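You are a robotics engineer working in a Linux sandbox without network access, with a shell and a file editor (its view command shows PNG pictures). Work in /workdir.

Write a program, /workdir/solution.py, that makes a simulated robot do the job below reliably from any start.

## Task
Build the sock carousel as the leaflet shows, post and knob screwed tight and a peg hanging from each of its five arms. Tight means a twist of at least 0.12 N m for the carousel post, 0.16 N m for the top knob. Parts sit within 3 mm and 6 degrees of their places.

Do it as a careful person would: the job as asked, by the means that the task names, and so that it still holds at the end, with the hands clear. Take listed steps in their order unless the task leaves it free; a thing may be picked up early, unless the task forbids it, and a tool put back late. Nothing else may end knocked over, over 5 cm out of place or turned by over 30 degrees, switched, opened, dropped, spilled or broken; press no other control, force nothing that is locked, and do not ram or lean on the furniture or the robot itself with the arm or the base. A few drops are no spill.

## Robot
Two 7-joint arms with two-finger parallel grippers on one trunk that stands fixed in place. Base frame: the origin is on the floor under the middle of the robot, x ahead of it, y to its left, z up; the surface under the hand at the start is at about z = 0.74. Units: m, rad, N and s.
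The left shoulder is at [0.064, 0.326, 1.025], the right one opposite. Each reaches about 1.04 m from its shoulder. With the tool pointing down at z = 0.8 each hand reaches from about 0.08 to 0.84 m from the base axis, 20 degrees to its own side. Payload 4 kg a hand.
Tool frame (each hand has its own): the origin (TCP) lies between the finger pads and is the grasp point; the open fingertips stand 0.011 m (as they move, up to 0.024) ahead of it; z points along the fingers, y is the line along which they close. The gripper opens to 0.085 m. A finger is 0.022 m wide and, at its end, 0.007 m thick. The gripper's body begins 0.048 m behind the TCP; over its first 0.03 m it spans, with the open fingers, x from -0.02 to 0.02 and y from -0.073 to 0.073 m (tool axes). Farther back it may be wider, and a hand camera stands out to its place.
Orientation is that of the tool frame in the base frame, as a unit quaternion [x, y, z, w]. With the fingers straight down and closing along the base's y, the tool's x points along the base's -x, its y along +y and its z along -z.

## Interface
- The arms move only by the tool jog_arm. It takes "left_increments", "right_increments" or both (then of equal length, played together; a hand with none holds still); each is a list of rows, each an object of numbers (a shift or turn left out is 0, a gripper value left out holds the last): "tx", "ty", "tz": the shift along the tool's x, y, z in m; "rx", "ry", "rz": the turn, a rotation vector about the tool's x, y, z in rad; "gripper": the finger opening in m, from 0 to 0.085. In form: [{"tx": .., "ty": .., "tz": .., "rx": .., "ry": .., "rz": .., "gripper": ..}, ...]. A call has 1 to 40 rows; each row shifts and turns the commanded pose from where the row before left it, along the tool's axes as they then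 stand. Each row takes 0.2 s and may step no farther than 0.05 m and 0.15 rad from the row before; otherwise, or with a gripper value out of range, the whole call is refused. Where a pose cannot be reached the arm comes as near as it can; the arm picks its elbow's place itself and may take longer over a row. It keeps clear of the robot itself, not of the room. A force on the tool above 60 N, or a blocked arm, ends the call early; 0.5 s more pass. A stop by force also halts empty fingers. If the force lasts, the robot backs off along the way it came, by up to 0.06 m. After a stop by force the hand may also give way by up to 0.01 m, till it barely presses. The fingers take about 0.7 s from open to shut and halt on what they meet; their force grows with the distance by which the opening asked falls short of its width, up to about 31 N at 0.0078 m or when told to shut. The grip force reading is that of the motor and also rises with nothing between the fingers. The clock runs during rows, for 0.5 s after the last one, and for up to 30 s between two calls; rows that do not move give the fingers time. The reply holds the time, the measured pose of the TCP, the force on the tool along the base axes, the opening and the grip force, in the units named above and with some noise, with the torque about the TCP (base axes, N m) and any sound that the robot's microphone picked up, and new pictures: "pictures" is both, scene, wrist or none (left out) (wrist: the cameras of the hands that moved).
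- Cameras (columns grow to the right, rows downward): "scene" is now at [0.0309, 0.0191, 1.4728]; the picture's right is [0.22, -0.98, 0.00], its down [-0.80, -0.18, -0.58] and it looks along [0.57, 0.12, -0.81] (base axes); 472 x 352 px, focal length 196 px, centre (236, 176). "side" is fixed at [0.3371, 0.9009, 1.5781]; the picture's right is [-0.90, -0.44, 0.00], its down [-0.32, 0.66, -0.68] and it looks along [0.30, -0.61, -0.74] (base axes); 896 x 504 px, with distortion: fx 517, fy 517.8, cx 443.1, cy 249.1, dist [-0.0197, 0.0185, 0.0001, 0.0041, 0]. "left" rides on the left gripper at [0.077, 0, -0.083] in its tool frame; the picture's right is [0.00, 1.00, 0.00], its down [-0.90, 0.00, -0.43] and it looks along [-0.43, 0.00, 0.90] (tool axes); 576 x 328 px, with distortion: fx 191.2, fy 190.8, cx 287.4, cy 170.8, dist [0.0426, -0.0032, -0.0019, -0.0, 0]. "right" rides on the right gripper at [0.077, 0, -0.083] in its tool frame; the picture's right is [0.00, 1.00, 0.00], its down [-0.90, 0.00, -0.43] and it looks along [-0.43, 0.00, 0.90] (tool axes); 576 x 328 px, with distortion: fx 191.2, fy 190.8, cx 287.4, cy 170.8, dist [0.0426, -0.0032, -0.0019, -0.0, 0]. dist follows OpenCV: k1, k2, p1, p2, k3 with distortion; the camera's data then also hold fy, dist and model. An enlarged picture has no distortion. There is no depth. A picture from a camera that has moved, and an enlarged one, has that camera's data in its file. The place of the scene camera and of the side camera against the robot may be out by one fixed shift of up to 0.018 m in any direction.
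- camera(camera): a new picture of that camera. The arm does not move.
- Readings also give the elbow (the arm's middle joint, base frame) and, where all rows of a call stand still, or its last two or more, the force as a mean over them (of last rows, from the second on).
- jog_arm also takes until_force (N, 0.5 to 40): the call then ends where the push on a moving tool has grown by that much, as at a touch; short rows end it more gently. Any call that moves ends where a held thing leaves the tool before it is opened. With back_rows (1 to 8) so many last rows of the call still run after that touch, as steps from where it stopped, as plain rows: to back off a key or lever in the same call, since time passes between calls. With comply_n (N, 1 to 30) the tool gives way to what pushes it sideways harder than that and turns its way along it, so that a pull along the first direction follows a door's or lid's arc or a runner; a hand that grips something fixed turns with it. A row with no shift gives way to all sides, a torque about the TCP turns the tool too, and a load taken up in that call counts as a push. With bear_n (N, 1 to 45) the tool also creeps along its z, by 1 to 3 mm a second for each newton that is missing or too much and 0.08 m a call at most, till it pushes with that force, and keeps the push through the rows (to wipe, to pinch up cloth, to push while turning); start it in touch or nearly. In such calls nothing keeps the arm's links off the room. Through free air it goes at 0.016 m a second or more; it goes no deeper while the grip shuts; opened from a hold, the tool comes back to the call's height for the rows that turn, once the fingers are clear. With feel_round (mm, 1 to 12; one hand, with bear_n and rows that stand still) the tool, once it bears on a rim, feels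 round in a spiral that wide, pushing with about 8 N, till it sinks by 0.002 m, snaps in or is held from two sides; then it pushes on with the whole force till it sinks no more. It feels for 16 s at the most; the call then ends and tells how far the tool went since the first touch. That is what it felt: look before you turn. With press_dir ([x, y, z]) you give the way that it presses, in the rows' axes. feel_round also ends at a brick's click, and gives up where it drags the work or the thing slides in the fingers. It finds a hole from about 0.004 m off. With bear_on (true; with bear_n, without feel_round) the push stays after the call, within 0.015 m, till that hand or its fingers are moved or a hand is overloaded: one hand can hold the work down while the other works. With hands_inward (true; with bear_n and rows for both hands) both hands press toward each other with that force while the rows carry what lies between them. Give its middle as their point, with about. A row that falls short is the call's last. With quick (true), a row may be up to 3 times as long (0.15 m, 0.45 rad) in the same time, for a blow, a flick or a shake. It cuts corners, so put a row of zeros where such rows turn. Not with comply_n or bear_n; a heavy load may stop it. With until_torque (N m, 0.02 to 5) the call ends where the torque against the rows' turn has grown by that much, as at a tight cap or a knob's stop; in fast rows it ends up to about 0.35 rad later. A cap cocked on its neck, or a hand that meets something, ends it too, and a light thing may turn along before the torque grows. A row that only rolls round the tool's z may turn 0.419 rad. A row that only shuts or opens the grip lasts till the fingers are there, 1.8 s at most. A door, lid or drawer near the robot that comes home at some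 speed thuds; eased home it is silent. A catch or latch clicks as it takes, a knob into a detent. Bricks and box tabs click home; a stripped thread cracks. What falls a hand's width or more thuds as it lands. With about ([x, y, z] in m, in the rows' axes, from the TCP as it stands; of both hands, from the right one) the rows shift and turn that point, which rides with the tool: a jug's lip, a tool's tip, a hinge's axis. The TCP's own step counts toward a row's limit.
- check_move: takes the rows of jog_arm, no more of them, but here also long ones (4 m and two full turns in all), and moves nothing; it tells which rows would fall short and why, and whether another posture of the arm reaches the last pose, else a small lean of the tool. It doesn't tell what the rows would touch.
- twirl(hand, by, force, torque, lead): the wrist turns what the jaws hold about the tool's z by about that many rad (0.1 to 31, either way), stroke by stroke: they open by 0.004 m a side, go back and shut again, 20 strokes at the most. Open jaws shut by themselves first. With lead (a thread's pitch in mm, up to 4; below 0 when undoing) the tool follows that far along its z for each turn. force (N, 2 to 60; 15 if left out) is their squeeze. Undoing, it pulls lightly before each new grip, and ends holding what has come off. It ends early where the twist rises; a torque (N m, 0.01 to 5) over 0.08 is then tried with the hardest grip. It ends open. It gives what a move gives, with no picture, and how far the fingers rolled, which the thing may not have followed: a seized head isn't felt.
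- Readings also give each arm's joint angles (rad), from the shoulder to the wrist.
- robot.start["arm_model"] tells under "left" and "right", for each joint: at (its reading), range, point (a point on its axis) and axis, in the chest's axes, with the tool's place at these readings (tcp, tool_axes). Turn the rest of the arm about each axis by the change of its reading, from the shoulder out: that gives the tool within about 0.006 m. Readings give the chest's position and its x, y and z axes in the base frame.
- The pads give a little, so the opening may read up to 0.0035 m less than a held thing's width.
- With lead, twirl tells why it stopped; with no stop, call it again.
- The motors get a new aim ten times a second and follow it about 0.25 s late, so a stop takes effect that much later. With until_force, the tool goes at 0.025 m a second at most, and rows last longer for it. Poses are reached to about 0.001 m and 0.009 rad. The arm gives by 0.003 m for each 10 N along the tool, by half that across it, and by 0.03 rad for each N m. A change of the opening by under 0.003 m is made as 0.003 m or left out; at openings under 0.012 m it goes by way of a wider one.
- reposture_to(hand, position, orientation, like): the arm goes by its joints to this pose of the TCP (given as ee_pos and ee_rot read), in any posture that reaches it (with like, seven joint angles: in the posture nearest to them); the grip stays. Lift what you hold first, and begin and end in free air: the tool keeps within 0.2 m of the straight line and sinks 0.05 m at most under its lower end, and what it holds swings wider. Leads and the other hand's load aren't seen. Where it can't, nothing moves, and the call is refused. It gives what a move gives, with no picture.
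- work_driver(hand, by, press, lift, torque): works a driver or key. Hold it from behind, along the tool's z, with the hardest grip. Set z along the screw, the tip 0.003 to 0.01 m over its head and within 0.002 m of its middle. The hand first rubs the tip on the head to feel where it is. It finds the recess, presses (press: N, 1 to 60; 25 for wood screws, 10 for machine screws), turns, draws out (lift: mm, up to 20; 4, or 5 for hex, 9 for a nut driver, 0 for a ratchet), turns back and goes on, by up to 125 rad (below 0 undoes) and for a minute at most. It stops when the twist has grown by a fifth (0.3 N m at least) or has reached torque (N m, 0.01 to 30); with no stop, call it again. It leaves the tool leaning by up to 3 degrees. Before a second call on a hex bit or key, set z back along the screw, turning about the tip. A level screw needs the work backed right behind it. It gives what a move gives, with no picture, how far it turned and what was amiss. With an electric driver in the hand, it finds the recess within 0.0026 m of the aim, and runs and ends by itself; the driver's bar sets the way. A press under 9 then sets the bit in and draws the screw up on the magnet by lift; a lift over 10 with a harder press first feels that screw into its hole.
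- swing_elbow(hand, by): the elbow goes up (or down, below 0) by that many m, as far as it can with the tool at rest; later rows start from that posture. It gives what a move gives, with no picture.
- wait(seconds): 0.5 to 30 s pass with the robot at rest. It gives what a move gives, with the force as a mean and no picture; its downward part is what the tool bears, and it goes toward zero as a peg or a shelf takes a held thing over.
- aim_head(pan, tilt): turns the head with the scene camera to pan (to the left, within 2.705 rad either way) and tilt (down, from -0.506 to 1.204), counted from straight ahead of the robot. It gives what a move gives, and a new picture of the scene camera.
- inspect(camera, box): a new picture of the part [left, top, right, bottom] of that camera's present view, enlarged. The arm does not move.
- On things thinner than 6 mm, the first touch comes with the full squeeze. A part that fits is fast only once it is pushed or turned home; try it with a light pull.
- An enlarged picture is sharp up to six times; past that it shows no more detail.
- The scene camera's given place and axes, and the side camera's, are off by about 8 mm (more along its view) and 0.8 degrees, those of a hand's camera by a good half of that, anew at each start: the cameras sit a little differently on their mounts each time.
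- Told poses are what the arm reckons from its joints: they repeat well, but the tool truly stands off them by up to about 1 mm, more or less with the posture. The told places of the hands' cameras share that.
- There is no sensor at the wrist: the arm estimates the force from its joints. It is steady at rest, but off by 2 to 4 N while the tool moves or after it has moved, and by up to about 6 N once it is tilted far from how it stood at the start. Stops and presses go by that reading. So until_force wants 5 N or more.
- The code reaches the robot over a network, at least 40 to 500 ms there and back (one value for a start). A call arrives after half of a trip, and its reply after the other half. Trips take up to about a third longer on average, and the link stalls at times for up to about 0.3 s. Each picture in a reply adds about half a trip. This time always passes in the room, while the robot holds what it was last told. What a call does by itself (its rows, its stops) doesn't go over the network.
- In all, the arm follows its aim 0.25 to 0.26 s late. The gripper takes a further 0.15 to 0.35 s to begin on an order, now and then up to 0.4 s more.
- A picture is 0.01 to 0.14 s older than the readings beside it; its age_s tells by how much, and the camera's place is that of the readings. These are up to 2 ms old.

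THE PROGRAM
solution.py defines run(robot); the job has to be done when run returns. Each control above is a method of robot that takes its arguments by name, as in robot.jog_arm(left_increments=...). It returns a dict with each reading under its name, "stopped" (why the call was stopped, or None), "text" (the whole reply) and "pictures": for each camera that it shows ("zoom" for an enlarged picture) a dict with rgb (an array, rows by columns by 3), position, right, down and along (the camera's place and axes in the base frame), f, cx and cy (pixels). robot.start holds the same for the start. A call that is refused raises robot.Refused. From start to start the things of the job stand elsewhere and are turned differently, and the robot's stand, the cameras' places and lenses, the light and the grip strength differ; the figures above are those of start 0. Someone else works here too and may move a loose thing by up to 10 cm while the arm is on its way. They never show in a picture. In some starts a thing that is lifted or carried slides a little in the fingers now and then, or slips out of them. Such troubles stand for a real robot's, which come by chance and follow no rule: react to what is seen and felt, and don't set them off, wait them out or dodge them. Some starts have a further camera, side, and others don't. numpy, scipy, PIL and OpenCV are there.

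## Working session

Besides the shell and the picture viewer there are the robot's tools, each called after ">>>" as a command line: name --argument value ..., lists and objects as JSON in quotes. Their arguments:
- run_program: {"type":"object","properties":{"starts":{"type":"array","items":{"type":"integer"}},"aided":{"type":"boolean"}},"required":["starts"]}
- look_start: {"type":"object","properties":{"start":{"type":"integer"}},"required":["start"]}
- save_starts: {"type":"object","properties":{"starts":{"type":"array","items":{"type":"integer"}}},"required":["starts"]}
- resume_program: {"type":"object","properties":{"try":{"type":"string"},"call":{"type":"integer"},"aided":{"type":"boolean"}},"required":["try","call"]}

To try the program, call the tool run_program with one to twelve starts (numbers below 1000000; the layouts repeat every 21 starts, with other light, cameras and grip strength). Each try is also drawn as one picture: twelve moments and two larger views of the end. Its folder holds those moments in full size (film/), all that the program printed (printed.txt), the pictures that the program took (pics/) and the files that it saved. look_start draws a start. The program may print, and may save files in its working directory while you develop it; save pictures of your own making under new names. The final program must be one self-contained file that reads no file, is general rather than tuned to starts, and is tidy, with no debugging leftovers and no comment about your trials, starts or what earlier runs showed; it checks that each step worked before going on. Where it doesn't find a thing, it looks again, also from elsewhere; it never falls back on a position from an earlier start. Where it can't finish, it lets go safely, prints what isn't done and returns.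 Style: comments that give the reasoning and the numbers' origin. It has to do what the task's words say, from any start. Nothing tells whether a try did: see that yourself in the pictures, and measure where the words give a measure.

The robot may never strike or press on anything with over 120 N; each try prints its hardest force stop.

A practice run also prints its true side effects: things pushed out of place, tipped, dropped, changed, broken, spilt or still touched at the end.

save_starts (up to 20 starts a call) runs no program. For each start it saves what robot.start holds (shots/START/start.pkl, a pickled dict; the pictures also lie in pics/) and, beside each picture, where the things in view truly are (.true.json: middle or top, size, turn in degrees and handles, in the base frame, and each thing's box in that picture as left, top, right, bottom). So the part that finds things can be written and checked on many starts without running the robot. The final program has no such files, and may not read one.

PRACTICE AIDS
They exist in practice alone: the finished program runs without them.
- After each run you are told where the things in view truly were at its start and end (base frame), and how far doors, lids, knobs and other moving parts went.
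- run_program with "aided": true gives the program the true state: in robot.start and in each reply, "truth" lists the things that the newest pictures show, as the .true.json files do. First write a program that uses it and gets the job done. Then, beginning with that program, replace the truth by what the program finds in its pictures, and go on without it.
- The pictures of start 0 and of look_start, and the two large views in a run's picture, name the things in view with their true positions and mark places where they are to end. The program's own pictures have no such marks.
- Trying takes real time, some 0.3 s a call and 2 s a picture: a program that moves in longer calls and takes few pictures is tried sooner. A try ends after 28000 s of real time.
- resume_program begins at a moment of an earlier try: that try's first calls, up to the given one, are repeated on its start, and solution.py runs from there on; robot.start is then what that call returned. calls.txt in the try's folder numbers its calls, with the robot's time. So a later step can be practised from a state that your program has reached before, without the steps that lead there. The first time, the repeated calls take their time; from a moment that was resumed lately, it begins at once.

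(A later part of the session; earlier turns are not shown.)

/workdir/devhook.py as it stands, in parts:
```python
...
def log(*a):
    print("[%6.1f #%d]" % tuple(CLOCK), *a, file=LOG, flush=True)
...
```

>>> resume_program --try "017_start2" --call 104 --aided true

```text
start 2: the program ran to its end; ended at 499 s after 38 calls; force stops 0; side effects: sd post is still touched; picture: runs/018_start2/film.png
truly, at the start (base frame, m): iron foot middle [0.511, 0.019, 0.761], turned 92.0 degrees; carousel hub middle [0.546, -0.124, 0.752], turned 118.0 degrees; carousel arm middle [0.588, 0.189, 0.747], turned 33.0 degrees; hanging peg middle [0.665, -0.07, 0.749], turned 133.0 degrees; carousel arm middle [0.736, 0.106, 0.747], turned -89.0 degrees; hanging peg middle [0.774, -0.189, 0.749], turned 117.0 degrees; carousel arm middle [0.411, 0.161, 0.747], turned -144.0 degrees; hanging peg middle [0.807, -0.029, 0.749], turned -154.0 degrees; carousel arm middle [0.628, 0.353, 0.759], turned 102.0 degrees; hanging peg middle [0.485, -0.338, 0.749], turned -110.0 degrees; carousel arm middle [0.668, 0.361, 0.759], turned 102.0 degrees; hanging peg middle [0.382, -0.261, 0.749], turned -167.0 degrees; locking disc middle [0.34, -0.056, 0.745], turned -7.0 degrees; carousel post middle [0.64, 0.022, 0.755], turned -107.0 degrees; top knob middle [0.712, 0.233, 0.752], turned -179.0 degrees; peg rack middle [0.6, -0.255, 0.771], turned -90.0 degrees
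truly, at the end (base frame, m): iron foot middle [0.511, 0.019, 0.761], turned 92.0 degrees; carousel hub middle [0.546, -0.124, 0.752], turned 118.0 degrees; carousel arm middle [0.588, 0.189, 0.747], turned 33.0 degrees; hanging peg middle [0.665, -0.07, 0.749], turned 133.0 degrees; carousel arm middle [0.736, 0.106, 0.747], turned -89.0 degrees; hanging peg middle [0.774, -0.189, 0.749], turned 117.0 degrees; carousel arm middle [0.411, 0.161, 0.747], turned -144.0 degrees; hanging peg middle [0.807, -0.029, 0.749], turned -154.0 degrees; carousel arm middle [0.628, 0.353, 0.759], turned 102.0 degrees; hanging peg middle [0.485, -0.338, 0.749], turned -110.0 degrees; carousel arm middle [0.668, 0.361, 0.759], turned 102.0 degrees; hanging peg middle [0.382, -0.261, 0.749], turned -167.0 degrees; locking disc middle [0.34, -0.056, 0.745], turned -7.0 degrees; carousel post middle [0.511, 0.019, 0.86], turned 125.0 degrees; top knob middle [0.712, 0.233, 0.752], turned -179.0 degrees; holder block middle [0.67, -0.14, 0.751], turned -90.0 degrees
```

```bash
cd /workdir && grep -v "wait" runs/018_start2/log.txt | cut -c1-300
```

```text
[ 395.4 #105] truth [('iron foot', [0.511, 0.019, 0.761], 92.0, 0), ('carousel post', [0.511, 0.019, 0.86], 128.0, 0)]
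[ 408.4 #106]    twir r {'by': 1.0, 'force': 20, 'lead': 1.25, 'torque': 0.2} [0.5101, 0.0197, 0.9089]  F [2.0, -1.1, 1.7] Tz 0.1 w 0.0449 fingers rolled: 0.035 | strokes: 2 | stopped: the twist at the wrist rose to the torque asked for
[ 408.4 #107] truth [('iron foot', [0.511, 0.019, 0.761], 92.0, 0), ('carousel post', [0.511, 0.019, 0.86], 128.0, 0)]
[ 421.9 #108]    twir r {'by': 1.0, 'force': 20, 'lead': 1.25, 'torque': 0.3} [0.5103, 0.0198, 0.9089]  F [1.4, 1.7, -0.1] Tz -0.07 w 0.0444 fingers rolled: 0.017 | strokes: 2 | stopped: the twist at the wrist rose to the torque asked for
[ 421.9 #109] truth [('iron foot', [0.511, 0.019, 0.761], 92.0, 0), ('carousel post', [0.511, 0.019, 0.86], 128.0, 0)]
[ 435.6 #110]    twir r {'by': 1.0, 'force': 20, 'lead': 1.25, 'torque': 0.45} [0.5104, 0.02, 0.9093]  F [1.5, -0.8, 1.7] Tz 0.12 w 0.0444 fingers rolled: 0.035 | strokes: 2 | stopped: the twist at the wrist rose to the torque asked for
[ 435.6 #111] truth [('iron foot', [0.511, 0.019, 0.761], 92.0, 0), ('carousel post', [0.511, 0.019, 0.86], 130.0, 0)]
[ 444.7 #112]    twir r {'by': 1.0, 'force': 20, 'lead': 1.25, 'torque': 0.7} [0.5108, 0.0199, 0.9094]  F [1.1, 1.7, -0.2] Tz -0.13 w 0.0449 fingers rolled: 0.995 | strokes: 1
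[ 444.7 #113] truth [('iron foot', [0.511, 0.019, 0.761], 92.0, 0), ('carousel post', [0.511, 0.019, 0.86], 125.0, 0)]
[ 453.5 #114]    twir r {'by': 1.0, 'force': 20, 'lead': 1.25, 'torque': 1.0} [0.5122, 0.0208, 0.9091]  F [1.6, -1.0, 0.9] Tz -0.17 w 0.0449 fingers rolled: 0.995 | strokes: 1
[ 453.5 #115] truth [('iron foot', [0.511, 0.019, 0.761], 92.0, 0), ('carousel post', [0.511, 0.019, 0.86], 125.0, 0)]
[ 468.1 #116]    twir r {'by': 1.0, 'force': 20, 'lead': 1.25, 'torque': 1.5} [0.5128, 0.0216, 0.9097]  F [1.4, -0.2, 1.4] Tz -0.01 w 0.0444 fingers rolled: 0.995 | strokes: 1
[ 468.1 #117] truth [('iron foot', [0.511, 0.019, 0.761], 92.0, 0), ('carousel post', [0.511, 0.019, 0.86], 125.0, 0)]
[ 470.3 #118]    jog_ r {} [0.5129, 0.0215, 0.9099]  F [1.7, -0.3, 1.6] Tz 0.0 w 0.0295 
[ 471.9 #119]    jog_ r {} [0.5128, 0.0214, 0.9099]  F [2.3, -0.3, 1.2] Tz 0.42 w 0.0295 
[ 473.9 #121] q7 -2.866 0.4 -2.483626658454811
[ 473.9 #121] truth [('iron foot', [0.511, 0.019, 0.761], 92.0, 0), ('carousel post', [0.511, 0.019, 0.86], 125.0, 0)]
[ 475.4 #122]    jog_ r {} [0.5126, 0.0212, 0.9099]  F [1.7, 0.4, 1.9] Tz 0.39 w 0.0295 
[ 477.5 #124] q7 -2.883 0.37 -2.5051344139495484
[ 477.5 #124] truth [('iron foot', [0.511, 0.019, 0.761], 92.0, 0), ('carousel post', [0.511, 0.019, 0.86], 125.0, 0)]
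[ 479.0 #125]    jog_ r {} [0.5125, 0.0212, 0.9099]  F [0.7, -2.1, 2.3] Tz 0.38 w 0.0295 
[ 480.9 #127] q7 -2.904 0.34 -2.5279410546195056
[ 480.9 #127] truth [('iron foot', [0.511, 0.019, 0.761], 92.0, 0), ('carousel post', [0.511, 0.019, 0.86], 125.0, 0)]
[ 482.4 #128]    jog_ r {} [0.5125, 0.0212, 0.9099]  F [0.9, -2.2, 1.3] Tz 0.37 w 0.0295 
[ 484.5 #130] q7 -2.922 0.32 -2.5450239991424324
[ 484.5 #130] truth [('iron foot', [0.511, 0.019, 0.761], 92.0, 0), ('carousel post', [0.511, 0.019, 0.86], 125.0, 0)]
[ 486.0 #131]    jog_ r {} [0.5126, 0.0211, 0.9099]  F [0.3, -1.2, 1.6] Tz 0.37 w 0.0295 
[ 488.0 #133] q7 -2.941 0.33 -2.569717943520426
[ 488.0 #133] truth [('iron foot', [0.511, 0.019, 0.761], 92.0, 0), ('carousel post', [0.511, 0.019, 0.86], 125.0, 0)]
[ 489.5 #134]    jog_ r {} [0.5127, 0.0212, 0.9099]  F [0.8, -1.8, 1.2] Tz 0.33 w 0.0295 
[ 491.5 #136] q7 -2.96 0.32 -2.5887004947750434
[ 491.5 #136] truth [('iron foot', [0.511, 0.019, 0.761], 92.0, 0), ('carousel post', [0.511, 0.019, 0.86], 125.0, 0)]
[ 493.1 #137]    jog_ r {} [0.513, 0.0212, 0.91]  F [-0.2, -1.4, 1.8] Tz 0.28 w 0.0295 
[ 495.1 #139] q7 -2.976 0.24 -2.60953620531516
[ 495.1 #139] truth [('iron foot', [0.511, 0.019, 0.761], 92.0, 0), ('carousel post', [0.511, 0.019, 0.86], 125.0, 0)]
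[ 496.6 #140]    jog_ r {} [0.5133, 0.0213, 0.91]  F [-0.2, -2.6, 2.1] Tz 0.32 w 0.0295 
[ 498.5 #142] q7 -2.995 0.28 -2.629901930313129
[ 498.5 #142] truth [('iron foot', [0.511, 0.019, 0.761], 92.0, 0), ('carousel post', [0.511, 0.019, 0.86], 125.0, 0)]
```

>>> resume_program --try "017_start2" --call 104 --aided true

```text
start 2: the program ran to its end; ended at 598 s after 77 calls; force stops 0; side effects: sd arm is still touched; picture: runs/019_start2/film.png
truly, at the start (base frame, m): iron foot middle [0.511, 0.019, 0.761], turned 92.0 degrees; carousel hub middle [0.546, -0.124, 0.752], turned 118.0 degrees; carousel arm middle [0.588, 0.189, 0.747], turned 33.0 degrees; hanging peg middle [0.665, -0.07, 0.749], turned 133.0 degrees; carousel arm middle [0.736, 0.106, 0.747], turned -89.0 degrees; hanging peg middle [0.774, -0.189, 0.749], turned 117.0 degrees; carousel arm middle [0.411, 0.161, 0.747], turned -144.0 degrees; hanging peg middle [0.807, -0.029, 0.749], turned -154.0 degrees; carousel arm middle [0.628, 0.353, 0.759], turned 102.0 degrees; hanging peg middle [0.485, -0.338, 0.749], turned -110.0 degrees; carousel arm middle [0.668, 0.361, 0.759], turned 102.0 degrees; hanging peg middle [0.382, -0.261, 0.749], turned -167.0 degrees; locking disc middle [0.34, -0.056, 0.745], turned -7.0 degrees; carousel post middle [0.64, 0.022, 0.755], turned -107.0 degrees; top knob middle [0.712, 0.233, 0.752], turned -179.0 degrees; peg rack middle [0.6, -0.255, 0.771], turned -90.0 degrees
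truly, at the end (base frame, m): iron foot middle [0.511, 0.019, 0.761], turned 92.0 degrees; carousel hub middle [0.51, 0.02, 0.906], turned -16.0 degrees; carousel arm middle [0.588, 0.189, 0.747], turned 33.0 degrees; hanging peg middle [0.665, -0.07, 0.749], turned 133.0 degrees; carousel arm middle [0.736, 0.107, 0.826], turned -89.0 degrees; hanging peg middle [0.774, -0.189, 0.749], turned 117.0 degrees; carousel arm middle [0.577, 0.0, 0.913], turned -16.0 degrees; hanging peg middle [0.807, -0.029, 0.749], turned -154.0 degrees; carousel arm middle [0.628, 0.353, 0.759], turned 102.0 degrees; hanging peg middle [0.485, -0.338, 0.749], turned -110.0 degrees; carousel arm middle [0.444, -0.004, 0.913], turned -160.0 degrees; hanging peg middle [0.382, -0.261, 0.749], turned -167.0 degrees; locking disc middle [0.34, -0.056, 0.745], turned -7.0 degrees; carousel post middle [0.511, 0.019, 0.86], turned 128.0 degrees; top knob middle [0.712, 0.233, 0.752], turned -179.0 degrees; arm rest middle [0.59, 0.332, 0.751], turned -78.0 degrees
the left arm cannot get there: it found no way there; nothing moved
```

```bash
cd /workdir && cut -c1-260 runs/019_start2/log.txt | head -120
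```

```text
[ 395.4 #104] dict_keys(['stopped', 'text', 'time_s', 'left_ee_pos', 'left_ee_rot', 'left_wrist_force', 'left_wrist_torque', 'left_width', 'left_gripper_force', 'left_joint angles', 'left_elbow', 'right_ee_pos', 'right_ee_rot', 'right_wrist_force', 'right_wris
[ 398.1 #105]    jog_ r {} [0.5101, 0.0213, 0.9686]  F [1.2, 1.2, 0.0] Tz -0.06 w 0.0449 
[ 398.1 #105] MOUNT hub
[ 400.4 #106]    repo r {} [0.5099, 0.0216, 1.0702] [-0.2  0.3  0.2] F [0.3, 0.2, 0.3] Tz -0.04 w 0.0449 
[ 405.6 #107]    repo r {} [0.4398, -0.4201, 1.1202] [-0.2 -0.1  0.2] F [1.6, 1.2, 0.0] Tz -0.06 w 0.0449 
[ 407.4 #108]    jog_ l {} [0.4396, 0.4196, 1.1198]  F [0.0, 0.1, -0.1] Tz 0.23 w 0.0799 
[ 413.0 #109]    repo l {} [0.547, -0.1244, 0.8613] [-0.39 -0.18 -0.16] F [-1.8, -0.3, 2.1] Tz 0.16 w 0.0799 
[ 413.0 #110] PICK left hub(upright 0.76) at [ 546.12 -125.41  752.05] grasp [ 0.    0.   24.15] tilt 0/0 open 80 way 1 -> seat [510.63  19.43 893.5 ] cost 0.06
[ 415.7 #111]    repo l {} [0.5463, -0.1246, 0.7934] [-0.04  0.88 -0.3 ] F [-2.1, -0.9, 0.0] Tz 0.31 w 0.0799 
[ 418.0 #112]    jog_ l {'until_force': 10} [0.5459, -0.1265, 0.7643]  F [-0.5, -0.4, -1.1] Tz 0.25 w 0.0799 
[ 420.2 #113]    jog_ l {} [0.5461, -0.1268, 0.7648]  F [-0.7, -0.7, 1.1] Tz 0.22 w 0.0581 
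[ 422.7 #114]    jog_ l {} [0.5463, -0.1251, 0.8436]  F [-2.3, 0.7, 0.5] Tz 0.13 w 0.0581 
[ 422.7 #114] CHECKPOINT holding hub
[ 431.5 #115]    repo l {} [0.5317, 0.041, 1.0702] [-0.23  0.27  0.2 ] F [-1.2, -0.7, -0.9] Tz 0.08 w 0.0581 
[ 433.1 #116]    repo l {} [0.5322, 0.0402, 1.0116] [ 0.27 -0.53 -0.15] F [-1.7, -0.9, 0.1] Tz 0.22 w 0.0581 
[ 433.1 #118] search v118 hub moved [ 0.51  0.14 -0.67] [0.03 0.31 0.39] support 0.95/451
[ 433.1 #118] search v118 hub moved [ 0.45  0.07 -0.57] [-0.08  0.35  0.33] support 0.95/447
[ 433.1 #118] fit    v118 hub moved [-0.05 -0.06  0.08] [-0.09 -0.03 -0.06] support 0.94/694
[ 433.1 #118] search v117 post moved [-0.15 -2.07 -0.21] [ 0. -0. -0.] support 0.52/136
[ 436.5 #119]    jog_ l {} [0.5097, 0.0177, 1.0112]  F [-1.3, -1.2, -1.3] Tz 0.27 w 0.0581 
[ 437.9 #120]    repo l {} [0.5099, 0.017, 0.9823] [-0.14 -0.36 -0.04] F [-2.0, -1.6, 1.2] Tz 0.08 w 0.0581 
[ 441.5 #121]    jog_ l {'until_force': 7.0} [0.5103, 0.0173, 0.9615]  F [-2.4, 0.4, 1.1] Tz 0.15 w 0.0581 stopped in row 14 (left hand): TOUCH
[ 441.5 #121] LOWER [0. 0. 0.] above 42.2 of 59.0 nose [ 0.01  0.17 42.16]
[ 444.0 #122]    jog_ l {'bear_n': 10, 'comply_n': 4, 'press_dir': [0.004458473347582064, -0.0003257423378107919, 0.9999900079037485]} [0.5103, 0.0177, 0.9366]  F [-1.8, 0.4, 1.2] Tz 0.23 w 0.0581 
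[ 447.4 #123]    jog_ l {'until_force': 20} [0.51, 0.0176, 0.9851]  F [-1.2, -2.3, 0.3] Tz 0.09 w 0.0581 
[ 448.9 #124]    repo l {} [0.5309, 0.0385, 1.0123] [-0.48  0.06 -0.04] F [-2.2, -0.4, -0.5] Tz 0.2 w 0.0581 
[ 448.9 #126] search v126 hub moved [ 0.04  0.03 -0.06] [-0.09 -0.03 -0.57] support 0.95/449
[ 448.9 #126] search v126 hub moved [-0.03 -0.04  0.04] [-0.17  0.05 -0.64] support 0.95/447
[ 448.9 #126] fit    v126 hub moved [-0.06 -0.06  0.09] [-0.05  0.02 -0.04] support 0.94/692
[ 448.9 #126] search v125 post moved [-0.19  0.13  0.29] [ 0. -0.  0.] support 0.67/139
[ 452.2 #127]    jog_ l {} [0.5101, 0.0175, 1.0121]  F [-1.8, 1.0, -0.8] Tz 0.15 w 0.0581 
[ 453.6 #128]    repo l {} [0.51, 0.0173, 0.9821] [ 0.13 -0.18 -0.21] F [-2.0, 0.9, -0.6] Tz 0.22 w 0.0581 
[ 461.3 #129]    jog_ l {'until_force': 7.0} [0.5102, 0.0179, 0.918]  F [-1.1, 0.5, 0.6] Tz 0.24 w 0.0581 
[ 461.3 #129] LOWER [0. 0. 0.] above -1.3 of 59.0 nose [-0.42  0.43 -1.31]
[ 463.0 #130]    jog_ l {} [0.5101, 0.0175, 0.9158]  F [-1.6, -0.6, -1.8] Tz 0.29 w 0.0677 
[ 465.5 #131]    jog_ l {} [0.5095, 0.0171, 0.9767]  F [-0.3, -1.0, -1.4] Tz 0.08 w 0.0677 
[ 471.5 #132]    repo l {} [0.4862, 0.0342, 1.0697] [ 0.56 -0.39 -0.3 ] F [-0.3, 0.1, -1.0] Tz -0.02 w 0.0677 
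[ 471.5 #133] truth high [('hub', [0.511, 0.018, 0.906], -18.0, 0), ('post', [0.511, 0.019, 0.86], 128.0, 0)]
[ 471.5 #133] CHECKPOINT mounted hub
[ 471.5 #133] MOUNT arm
[ 475.2 #134]    jog_ l {} [0.4862, 0.0342, 1.0696]  F [-0.3, 0.1, -0.9] Tz -0.03 w 0.0336 
[ 480.1 #135]    repo l {} [0.6769, 0.3191, 0.8886] [-0.37  0.48 -0.16] F [-1.2, -2.2, 1.2] Tz 0.24 w 0.0336 
[ 480.1 #136] PICK left arm(on rails 0.79) at [668.44 360.77 757.64] grasp [15.    0.   26.59] tilt 0/0 open 34 way 1 -> seat [493.16  11.92 918.5 ] cost 0.26
[ 484.0 #137]    repo l {} [0.6764, 0.3246, 0.8174] [-0.01 -0.34 -0.01] F [-1.3, 1.7, -0.8] Tz 0.21 w 0.0336 
[ 486.3 #138]    jog_ l {'until_force': 10} [0.6768, 0.3247, 0.7872]  F [-1.0, 0.9, 0.3] Tz 0.2 w 0.0336 
[ 488.0 #139]    jog_ l {} [0.6769, 0.3247, 0.7876]  F [-0.9, 0.9, 0.4] Tz 0.2 w 0.012 
[ 490.5 #140]    jog_ l {} [0.6757, 0.325, 0.8706]  F [-2.0, -0.5, -2.3] Tz 0.04 w 0.012 
[ 490.5 #140] CHECKPOINT holding arm
[ 498.4 #141]    repo l {} [0.4647, 0.0032, 1.0704] [-0.22  0.45  0.4 ] F [-0.4, 0.0, 0.2] Tz 0.14 w 0.012 
[ 500.2 #142]    repo l {} [0.4652, 0.0026, 0.9824] [ 0.28 -0.15  0.06] F [-2.0, 0.5, 0.0] Tz 0.23 w 0.012 
[ 500.2 #144] search v144 arm moved [-1.02 -0.49 -0.96] [0.04 0.23 0.34] support 0.84/135
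[ 500.2 #144] search v144 arm moved [-0.7  -0.44 -0.65] [-0.15 -0.04  0.37] support 0.83/132
[ 500.2 #144] fit    v144 arm moved [0.08 0.02 0.05] [ 0.   -0.06 -0.02] support 0.84/191
[ 500.2 #144] search v143 hub moved [ 0.85  0.16 -0.3 ] [ 0.   -0.    0.45] support 0.89/252
[ 503.2 #145]    jog_ l {} [0.481, 0.0078, 0.9826]  F [-0.9, 0.8, 0.9] Tz 0.2 w 0.012 
[ 504.4 #146]    repo l {} [0.481, 0.0078, 0.9683] [-0.04  0.21 -0.04] F [-2.1, -0.6, 1.6] Tz 0.16 w 0.012 
[ 508.1 #147]    jog_ l {'until_force': 7.0} [0.4807, 0.0073, 0.9439]  F [-1.2, -0.6, 3.0] Tz 0.28 w 0.012 
[ 508.1 #147] LOWER [0. 0. 0.] above -2.4 of 18.0 nose [ 0.4   0.08 -2.44]
[ 509.6 #148]    jog_ l {} [0.4808, 0.0072, 0.9439]  F [-1.2, -0.6, 2.4] Tz 0.28 w 0.0221 
[ 512.1 #149]    jog_ l {} [0.4808, 0.0072, 1.0039]  F [-2.0, 0.0, -1.6] Tz 0.11 w 0.0221 
[ 516.0 #150]    repo l {} [0.4865, 0.0347, 1.0697] [ 0.04 -0.02 -0.3 ] F [0.7, 0.5, 2.5] Tz 0.17 w 0.0221 
[ 516.0 #151] truth high [('hub', [0.511, 0.019, 0.907], -15.0, 4), ('arm', [0.445, -0.006, 0.909], -159.0, 7), ('post', [0.511, 0.019, 0.86], 128.0, 0)]
[ 516.0 #151] CHECKPOINT mounted arm
[ 516.0 #151] MOUNT arm
[ 522.4 #152]    repo l {} [0.4402, 0.4201, 1.1202] [0.2 0.1 0.2] F [-0.9, -0.9, -0.4] Tz 0.31 w 0.0221 
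[ 523.9 #153]    jog_ r {} [0.44, -0.42, 1.1202]  F [1.3, 0.8, 0.2] Tz -0.09 w 0.0336 
[ 530.0 #154]    repo r {} [0.4237, 0.1717, 1.0695] [-0.26  0.24 -0.5 ] F [1.3, 0.0, 1.8] Tz 0.09 w 0.0336 
[ 532.6 #155]    repo r {} [0.4237, 0.1715, 0.8793] [-0.26  0.04 -0.45] F [1.5, 0.3, 1.0] Tz 0.09 w 0.0336 
[ 532.6 #156] PICK right arm(upright 0.69) at [409.9  160.66 744.17] grasp [15.    0.   26.59] tilt 10/0 open 34 way 1 -> seat [528.29  12.22 918.5 ] cost 0.28
[ 535.5 #157]    repo r {} [0.4319, 0.1756, 0.8096] [0.24 0.1  0.42] F [0.4, -1.2, 0.7] Tz -0.08 w 0.0336 
[ 538.0 #158]    jog_ r {'until_force': 10} [0.4352, 0.1779, 0.7791]  F [2.5, 0.5, 2.6] Tz -0.03 w 0.0336 
[ 539.5 #159]    jog_ r {} [0.4352, 0.1782, 0.7794]  F [2.2, 0.3, 2.1] Tz -0.01 w 0.012 
[ 542.0 #160]    jog_ r {} [0.4355, 0.1791, 0.8598]  F [3.2, -0.1, 1.0] Tz 0.07 w 0.012 
[ 542.0 #160] CHECKPOINT holding arm
[ 544.9 #161]    repo r {} [0.4351, 0.1791, 1.0709] [-0.4  0.   0.9] F [-0.4, 0.0, -0.7] Tz -0.03 w 0.012 
[ 553.3 #162]    repo r {} [0.5572, 0.0031, 0.9965] [-0.39  0.15 -0.45] F [-0.6, 0.6, 1.6] Tz 0.04 w 0.012 
[ 553.3 #164] search v164 arm moved [ 0.99 -0.5   0.73] [-0.49  0.62 -0.19] support 0.74/112
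[ 553.3 #164] search v164 arm moved [ 0.37 -0.13  1.45] [ 0.01  0.88 -0.17] support 0.73/115
[ 553.3 #164] fit    v164 arm moved [-0.08 -0.    0.08] [-0.06  0.13  0.02] support 0.72/168
[ 553.3 #164] search v163 hub moved [-0.83  1.36  0.21] [-0.   -0.    1.47] support 0.70/244
[ 556.2 #165]    jog_ r {} [0.5422, 0.009, 0.9971]  F [1.6, 1.4, 0.9] Tz 0.01 w 0.012 
[ 557.5 #166]    repo r {} [0.5411, 0.0093, 0.9654] [-0.3  -0.45 -0.38] F [-0.3, 1.1, 1.4] Tz 0.06 w 0.012 
[ 561.2 #167]    jog_ r {'until_force': 7.0} [0.5422, 0.0095, 0.9421]  F [1.9, -0.6, 1.5] Tz 0.1 w 0.012 
[ 561.2 #167] LOWER [0. 0. 0.] above -1.7 of 18.0 nose [ 0.67 -0.07 -1.62]
[ 562.9 #168]    jog_ r {} [0.5416, 0.0102, 0.9416]  F [1.5, -1.8, 1.6] Tz 0.1 w 0.0221 
[ 565.4 #169]    jog_ r {} [0.541, 0.0092, 1.0011]  F [1.0, 0.6, -0.3] Tz 0.06 w 0.0221 
[ 572.9 #170]    repo r {} [0.4872, 0.0007, 1.0699] [ 0.61  0.07 -0.1 ] F [1.8, 0.4, 0.4] Tz 0.03 w 0.0221 
[ 572.9 #171] truth high [('hub', [0.51, 0.02, 0.906], -16.0, 0), ('arm', [0.577, 0.0, 0.913], -16.0, 3), ('arm', [0.444, -0.004, 0.913], -160.0, 3), ('post', [0.511, 0.019, 0.86], 128.0, 0)]
[ 572.9 #171] CHECKPOINT mounted arm
[ 572.9 #171] MOUNT arm
[ 579.2 #172]    repo r {} [0.4399, -0.4201, 1.1201] [-0.1 -0.1  0.1] F [1.3, 1.4, -0.2] Tz -0.14 w 0.0221 
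[ 580.7 #173]    jog_ l {} [0.4403, 0.4199, 1.1201]  F [-2.6, 0.1, 0.2] Tz 0.17 w 0.0341 
[ 586.9 #174]    repo l {} [0.7341, 0.1354, 0.8702] [ 0.07 -0.35 -0.09] F [-1.8, -3.4, -1.1] Tz 0.21 w 0.0341 
[ 586.9 #175] PICK left arm(upright 0.57) at [735.71 105.95 746.7 ] grasp [20.55  0.   16.48] tilt 9/20 open 34 way 1 -> seat [520.39  33.92 918.5 ] cost 0.40
[ 589.6 #176]    repo l {} [0.7353, 0.1488, 0.8707] [-0.09 -0.58  0.33] F [-1.0, -2.0, -0.7] Tz 0.19 w 0.0341 
[ 591.1 #177]    repo l {} [0.7356, 0.1384, 0.8009] [ 0.19  0.32 -0.39] F [-1.0, -1.5, 0.5] Tz 0.2 w 0.0341 
[ 593.4 #178]    jog_ l {'until_force': 10} [0.7352, 0.1331, 0.7722]  F [0.1, -1.8, 0.1] Tz 0.18 w 0.0341 
[ 595.1 #179]    jog_ l {} [0.7351, 0.1331, 0.7724]  F [0.1, -1.8, 0.2] Tz 0.17 w 0.012 
[ 597.6 #180]    jog_ l {} [0.7353, 0.1333, 0.852]  F [-0.7, -1.6, -1.0] Tz 0.22 w 0.012 
[ 597.6 #180] CHECKPOINT holding arm
[ 597.6 #180] TROUBLE the left arm cannot get there: it found no way there; nothing moved
[ 597.6 #180] Traceback (most recent call last):
  File "solution.py", line 1822, in run
    for kind in ORDER[len(w.built)-1:]: e.mount(kind)
                                        ~~~~~~~^^^^^^
  File "solution.py", line 1802, in mount
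    log("MOUNT", kind.name); _mount(self, kind); tr("carousel", "peg", "knob", "disc") if 0 else None
                             ~~~~~~^^^^^^^^^^^^
  File "solution.py", line 1687, in mount
    self.insert(hand, seat)
    ~~~~~~~~~~~^^^^^^^^^^^^
  File "solution.py", line 1811, in insert
    checkpoint("holding " + hand.load.kind.name); return _insert(self, hand, seat)
                                                         ~~~~~~~^^^^^^^^^^^^^^^^^^
  File "solution.py", line 1599, in insert
    self.present(hand, seat)
    ~~~~~~~~~~~~^^^^^^^^^^^^
  File "solution.py", line 1574, in present
    self.travel(hand, *self.planner.outlook(hand, seat))
    ~~~~~~~~~~~^^^^^^^^^^^^^^^^^^^^^^^^^^^^^^^^^^^^^^^^^
```

>>> resume_program --try "019_start2" --call 171 --aided true

```text
start 2: the program ran to its end; ended at 1258 s after 208 calls; force stops 0; side effects: none; picture: runs/020_start2/film.png
truly, at the start (base frame, m): iron foot middle [0.511, 0.019, 0.761], turned 92.0 degrees; carousel hub middle [0.546, -0.124, 0.752], turned 118.0 degrees; carousel arm middle [0.588, 0.189, 0.747], turned 33.0 degrees; hanging peg middle [0.665, -0.07, 0.749], turned 133.0 degrees; carousel arm middle [0.736, 0.106, 0.747], turned -89.0 degrees; hanging peg middle [0.774, -0.189, 0.749], turned 117.0 degrees; carousel arm middle [0.411, 0.161, 0.747], turned -144.0 degrees; hanging peg middle [0.807, -0.029, 0.749], turned -154.0 degrees; carousel arm middle [0.628, 0.353, 0.759], turned 102.0 degrees; hanging peg middle [0.485, -0.338, 0.749], turned -110.0 degrees; carousel arm middle [0.668, 0.361, 0.759], turned 102.0 degrees; hanging peg middle [0.382, -0.261, 0.749], turned -167.0 degrees; locking disc middle [0.34, -0.056, 0.745], turned -7.0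 degrees; carousel post middle [0.64, 0.022, 0.755], turned -107.0 degrees; top knob middle [0.712, 0.233, 0.752], turned -179.0 degrees; peg rack middle [0.6, -0.255, 0.771], turned -90.0 degrees
truly, at the end (base frame, m): iron foot middle [0.511, 0.019, 0.761], turned 92.0 degrees; carousel hub middle [0.511, 0.019, 0.906], turned -17.0 degrees; carousel arm middle [0.469, 0.075, 0.915], turned 128.0 degrees; hanging peg middle [0.665, -0.07, 0.749], turned 133.0 degrees; carousel arm middle [0.551, 0.077, 0.915], turned 55.0 degrees; hanging peg middle [0.62, -0.021, 0.909], turned -170.0 degrees; carousel arm middle [0.577, -0.004, 0.915], turned -20.0 degrees; hanging peg middle [0.577, 0.117, 0.908], turned -3.0 degrees; carousel arm middle [0.515, -0.05, 0.915], turned -86.0 degrees; hanging peg middle [0.518, -0.097, 0.908], turned -178.0 degrees; carousel arm middle [0.446, -0.005, 0.915], turned -158.0 degrees; hanging peg middle [0.44, 0.112, 0.908], turned -21.0 degrees; locking disc middle [0.512, 0.019, 0.935], turned 171.0 degrees; carousel post middle [0.511, 0.019, 0.86], turned 127.0 degrees; top knob middle [0.511, 0.019, 0.952], turned 178.0 degrees; holder block middle [0.67, -0.14, 0.751], turned -90.0 degrees
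no peg can be taken as it lies
```

```bash
cd /workdir && cat > brief.sh <<'E'
#!/bin/bash
grep -E "MOUNT|PICK|LOWER|TROUBLE|REFUSED|twir|truth high|Error|stopped|sound|bear_n|NOTE" runs/$1/log.txt | grep -v "TOUCH$" | sed -E "s/truth high.*\[(.*)\]$/truth \1/; s/'press_dir': \[[^]]*\]//; s/'//g" | cut -c1-${2:-200}
E
chmod +x brief.sh; ./brief.sh 020_start2 250
```

```text
[ 573.3 #171] MOUNT arm
[ 586.9 #175] PICK left arm(upright 0.59) at [735.83 104.86 744.39] grasp [22.25  0.   16.93] tilt 1/10 open 34 way 1 -> seat [520.39  33.92 918.5 ] cost 0.34
[ 617.2 #186] LOWER [0. 0. 0.] above -2.5 of 18.0 nose [ 0.56 -0.42 -2.46]
[ 626.4 #190] truth 0.511, 0.019, 0.86], 128.0, 0)
[ 626.4 #190] MOUNT arm
[ 639.6 #194] PICK left arm(upright 0.80) at [586.92 187.89 744.12] grasp [21.19  0.   23.99] tilt 28/20 open 34 way 1 -> seat [499.62  32.5  918.5 ] cost 0.60
[ 671.1 #206] LOWER [0. 0. 0.] above -3.0 of 18.0 nose [ 0.98  0.2  -2.92]
[ 677.9 #210] truth 0.511, 0.019, 0.86], 128.0, 0)
[ 677.9 #210] MOUNT arm
[ 694.4 #219] PICK left arm(on rails 0.79) at [628.44 351.7  757.47] grasp [15.    0.   26.59] tilt 1/0 open 34 way 1 -> seat [510.37  -1.08 918.5 ] cost 0.25
[ 728.9 #231] LOWER [0. 0. 0.] above -1.8 of 18.0 nose [ 0.47  0.39 -1.71]
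[ 740.4 #235] truth 0.511, 0.019, 0.86], 128.0, 0)
[ 740.4 #235] MOUNT disc
[ 749.8 #239] PICK left disc(upright 0.85) at [339.69 -57.59 745.47] grasp [ 0.    0.   22.59] tilt 0/0 open 75 way 1 -> seat [510.36  18.48 930.5 ] cost 0.23
[ 780.5 #250] LOWER [0. 0. 0.] above -0.2 of 22.0 nose [ 0.24  0.54 -0.19]
[ 791.2 #254] truth 0.511, 0.019, 0.86], 128.0, 0)
[ 791.2 #254] MOUNT knob
[ 796.5 #257] PICK left knob(upright 0.88) at [712.15 232.1  751.78] grasp [ 0.    0.   25.09] tilt 0/0 open 54 way 1 -> seat [511.23  20.35 940.5 ] cost 0.04
[ 818.3 #268] LOWER [0. 0. 0.] above 10.8 of 12.0 nose [-0.23 -0.09 10.8 ]
[ 827.7 #275] LOWER [0. 0. 0.] above 10.4 of 12.0 nose [ 0.27 -0.29 10.39]
[ 832.8 #278] LOWER [1.2 0.  0. ] above 10.4 of 12.0 nose [ 1.52 -0.32 10.39]
[ 838.0 #281] LOWER [-1.2  0.   0. ] above 5.8 of 12.0 nose [-1.13  0.81  5.79]
[ 890.0 #282]    twir l {by: 12.566370614359172, force: 20, torque: 0.3, lead: 1.25} [0.5099, 0.0182, 0.9718]  F [-1.5, 0.1, -0.3] Tz 0.02 w 0.0473 fingers rolled: 12.566 | strokes: 5
[ 952.6 #283]    twir l {by: 12.566370614359172, force: 20, torque: 0.3, lead: 1.25} [0.5098, 0.0185, 0.9713]  F [-1.9, -0.2, -0.1] Tz 0.23 w 0.0473 fingers rolled: 12.566 | strokes: 5
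[1015.4 #284]    twir l {by: 12.566370614359172, force: 20, torque: 0.3, lead: 1.25} [0.5108, 0.018, 0.971]  F [-1.5, -1.5, 0.1] Tz 0.2 w 0.0473 fingers rolled: 12.566 | strokes: 5
[1037.6 #285]    twir l {by: 12.566370614359172, force: 20, torque: 0.3, lead: 1.25} [0.511, 0.0179, 0.9715]  F [-0.1, 1.3, 0.5] Tz 0.12 w 0.0463 fingers rolled: 0.035 | strokes: 2 | stopped: the twist at the wrist rose to the torque asked for
[1041.8 #288] truth 0.511, 0.019, 0.952], 178.0, 0)
[1041.8 #288] MOUNT peg
[1050.8 #292] PICK left peg(lying 0.77) at [806.74 -31.1  749.63] grasp [ 0.   11.94 17.02] tilt 30/50 open 48 way 1 -> seat [578.41 112.7  939.5 ] cost 0.91
[1060.6 #297] REFUSED reposture_to {hand: left, position: [0.579, 0.125, 1.073], like: [-0.305, 0.662, -0.459, 1.26, -0.615, 1.341, -1.386]} it found no way there; nothing moved
[1063.6 #299] REFUSED reposture_to {hand: left, position: [0.579, 0.125, 1.023], like: [-0.304, 0.708, -0.446, 1.347, -0.625, 1.247, -1.294]} it found no way there; nothing moved
[1066.1 #301] REFUSED reposture_to {hand: left, position: [0.579, 0.125, 1.023], like: [-0.304, 0.708, -0.446, 1.347, -0.625, 1.247, -1.294]} it found no way there; nothing moved
[1068.8 #303] REFUSED reposture_to {hand: left, position: [0.579, 0.125, 1.073], like: [-0.305, 0.662, -0.459, 1.26, -0.615, 1.341, -1.386]} it found no way there; nothing moved
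[1068.8 #304] REFUSED reposture_to {hand: left, position: [0.579, 0.125, 1.023], like: [-0.304, 0.708, -0.446, 1.347, -0.625, 1.247, -1.294]} it found no way there; nothing moved
[1068.8 #305] REFUSED reposture_to {hand: left, position: [0.579, 0.125, 1.073], like: [-0.305, 0.662, -0.459, 1.26, -0.615, 1.341, -1.386]} it found no way there; nothing moved
[1093.9 #314] LOWER [0. 0. 0.] above -2.2 of 47.0 nose [-0.63 -1.45 -2.24]
[1102.0 #318] truth 0.511, 0.019, 0.952], 178.0, 0)
[1102.0 #318] MOUNT peg
[1110.0 #322] PICK left peg(lying 0.75) at [ 380.82 -262.46  749.4 ] grasp [ 0.   13.5  14.79] tilt 20/60 open 48 way 1 -> seat [439.47 112.72 939.5 ] cost 1.14
[1142.1 #334] LOWER [0. 0. 0.] above -0.3 of 47.0 nose [ 0.3   1.06 -0.3 ]
[1151.4 #339] truth 0.511, 0.019, 0.952], 178.0, 0)
[1151.4 #339] MOUNT peg
[1164.4 #343] PICK right peg(lying 0.77) at [ 484.82 -338.2   749.02] grasp [ 0.   15.23 15.79] tilt 20/60 open 48 way 1 -> seat [521.32 -93.94 939.5 ] cost 1.54
[1194.6 #354] LOWER [0. 0. 0.] above -2.0 of 47.0 nose [-0.19  0.99 -2.04]
[1202.8 #358] truth 0.511, 0.019, 0.952], 178.0, 0)
[1202.8 #358] MOUNT peg
[1208.4 #361] PICK right peg(lying 0.80) at [ 773.67 -189.24  750.08] grasp [ 0.   12.59  7.  ] tilt 10/90 open 48 way 1 -> seat [622.72  -8.63 939.5 ] cost 2.52
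[1222.1 #367] REFUSED reposture_to {hand: right, position: [0.634, -0.05, 1.012], like: [-0.148, 1.224, -0.319, 0.926, -1.157, 1.678, 2.109]} it found no way there; nothing moved
[1244.1 #374] LOWER [0. 0. 0.] above -2.6 of 47.0 nose [-0.51  0.47 -2.58]
[1257.6 #379] truth 0.511, 0.019, 0.952], 178.0, 0)
[1257.6 #379] MOUNT peg
[1257.6 #379] TROUBLE no peg can be taken as it lies
    log("MOUNT", kind.name); _mount(self, kind); tr("carousel", "peg", "knob", "disc") if 0 else None
```

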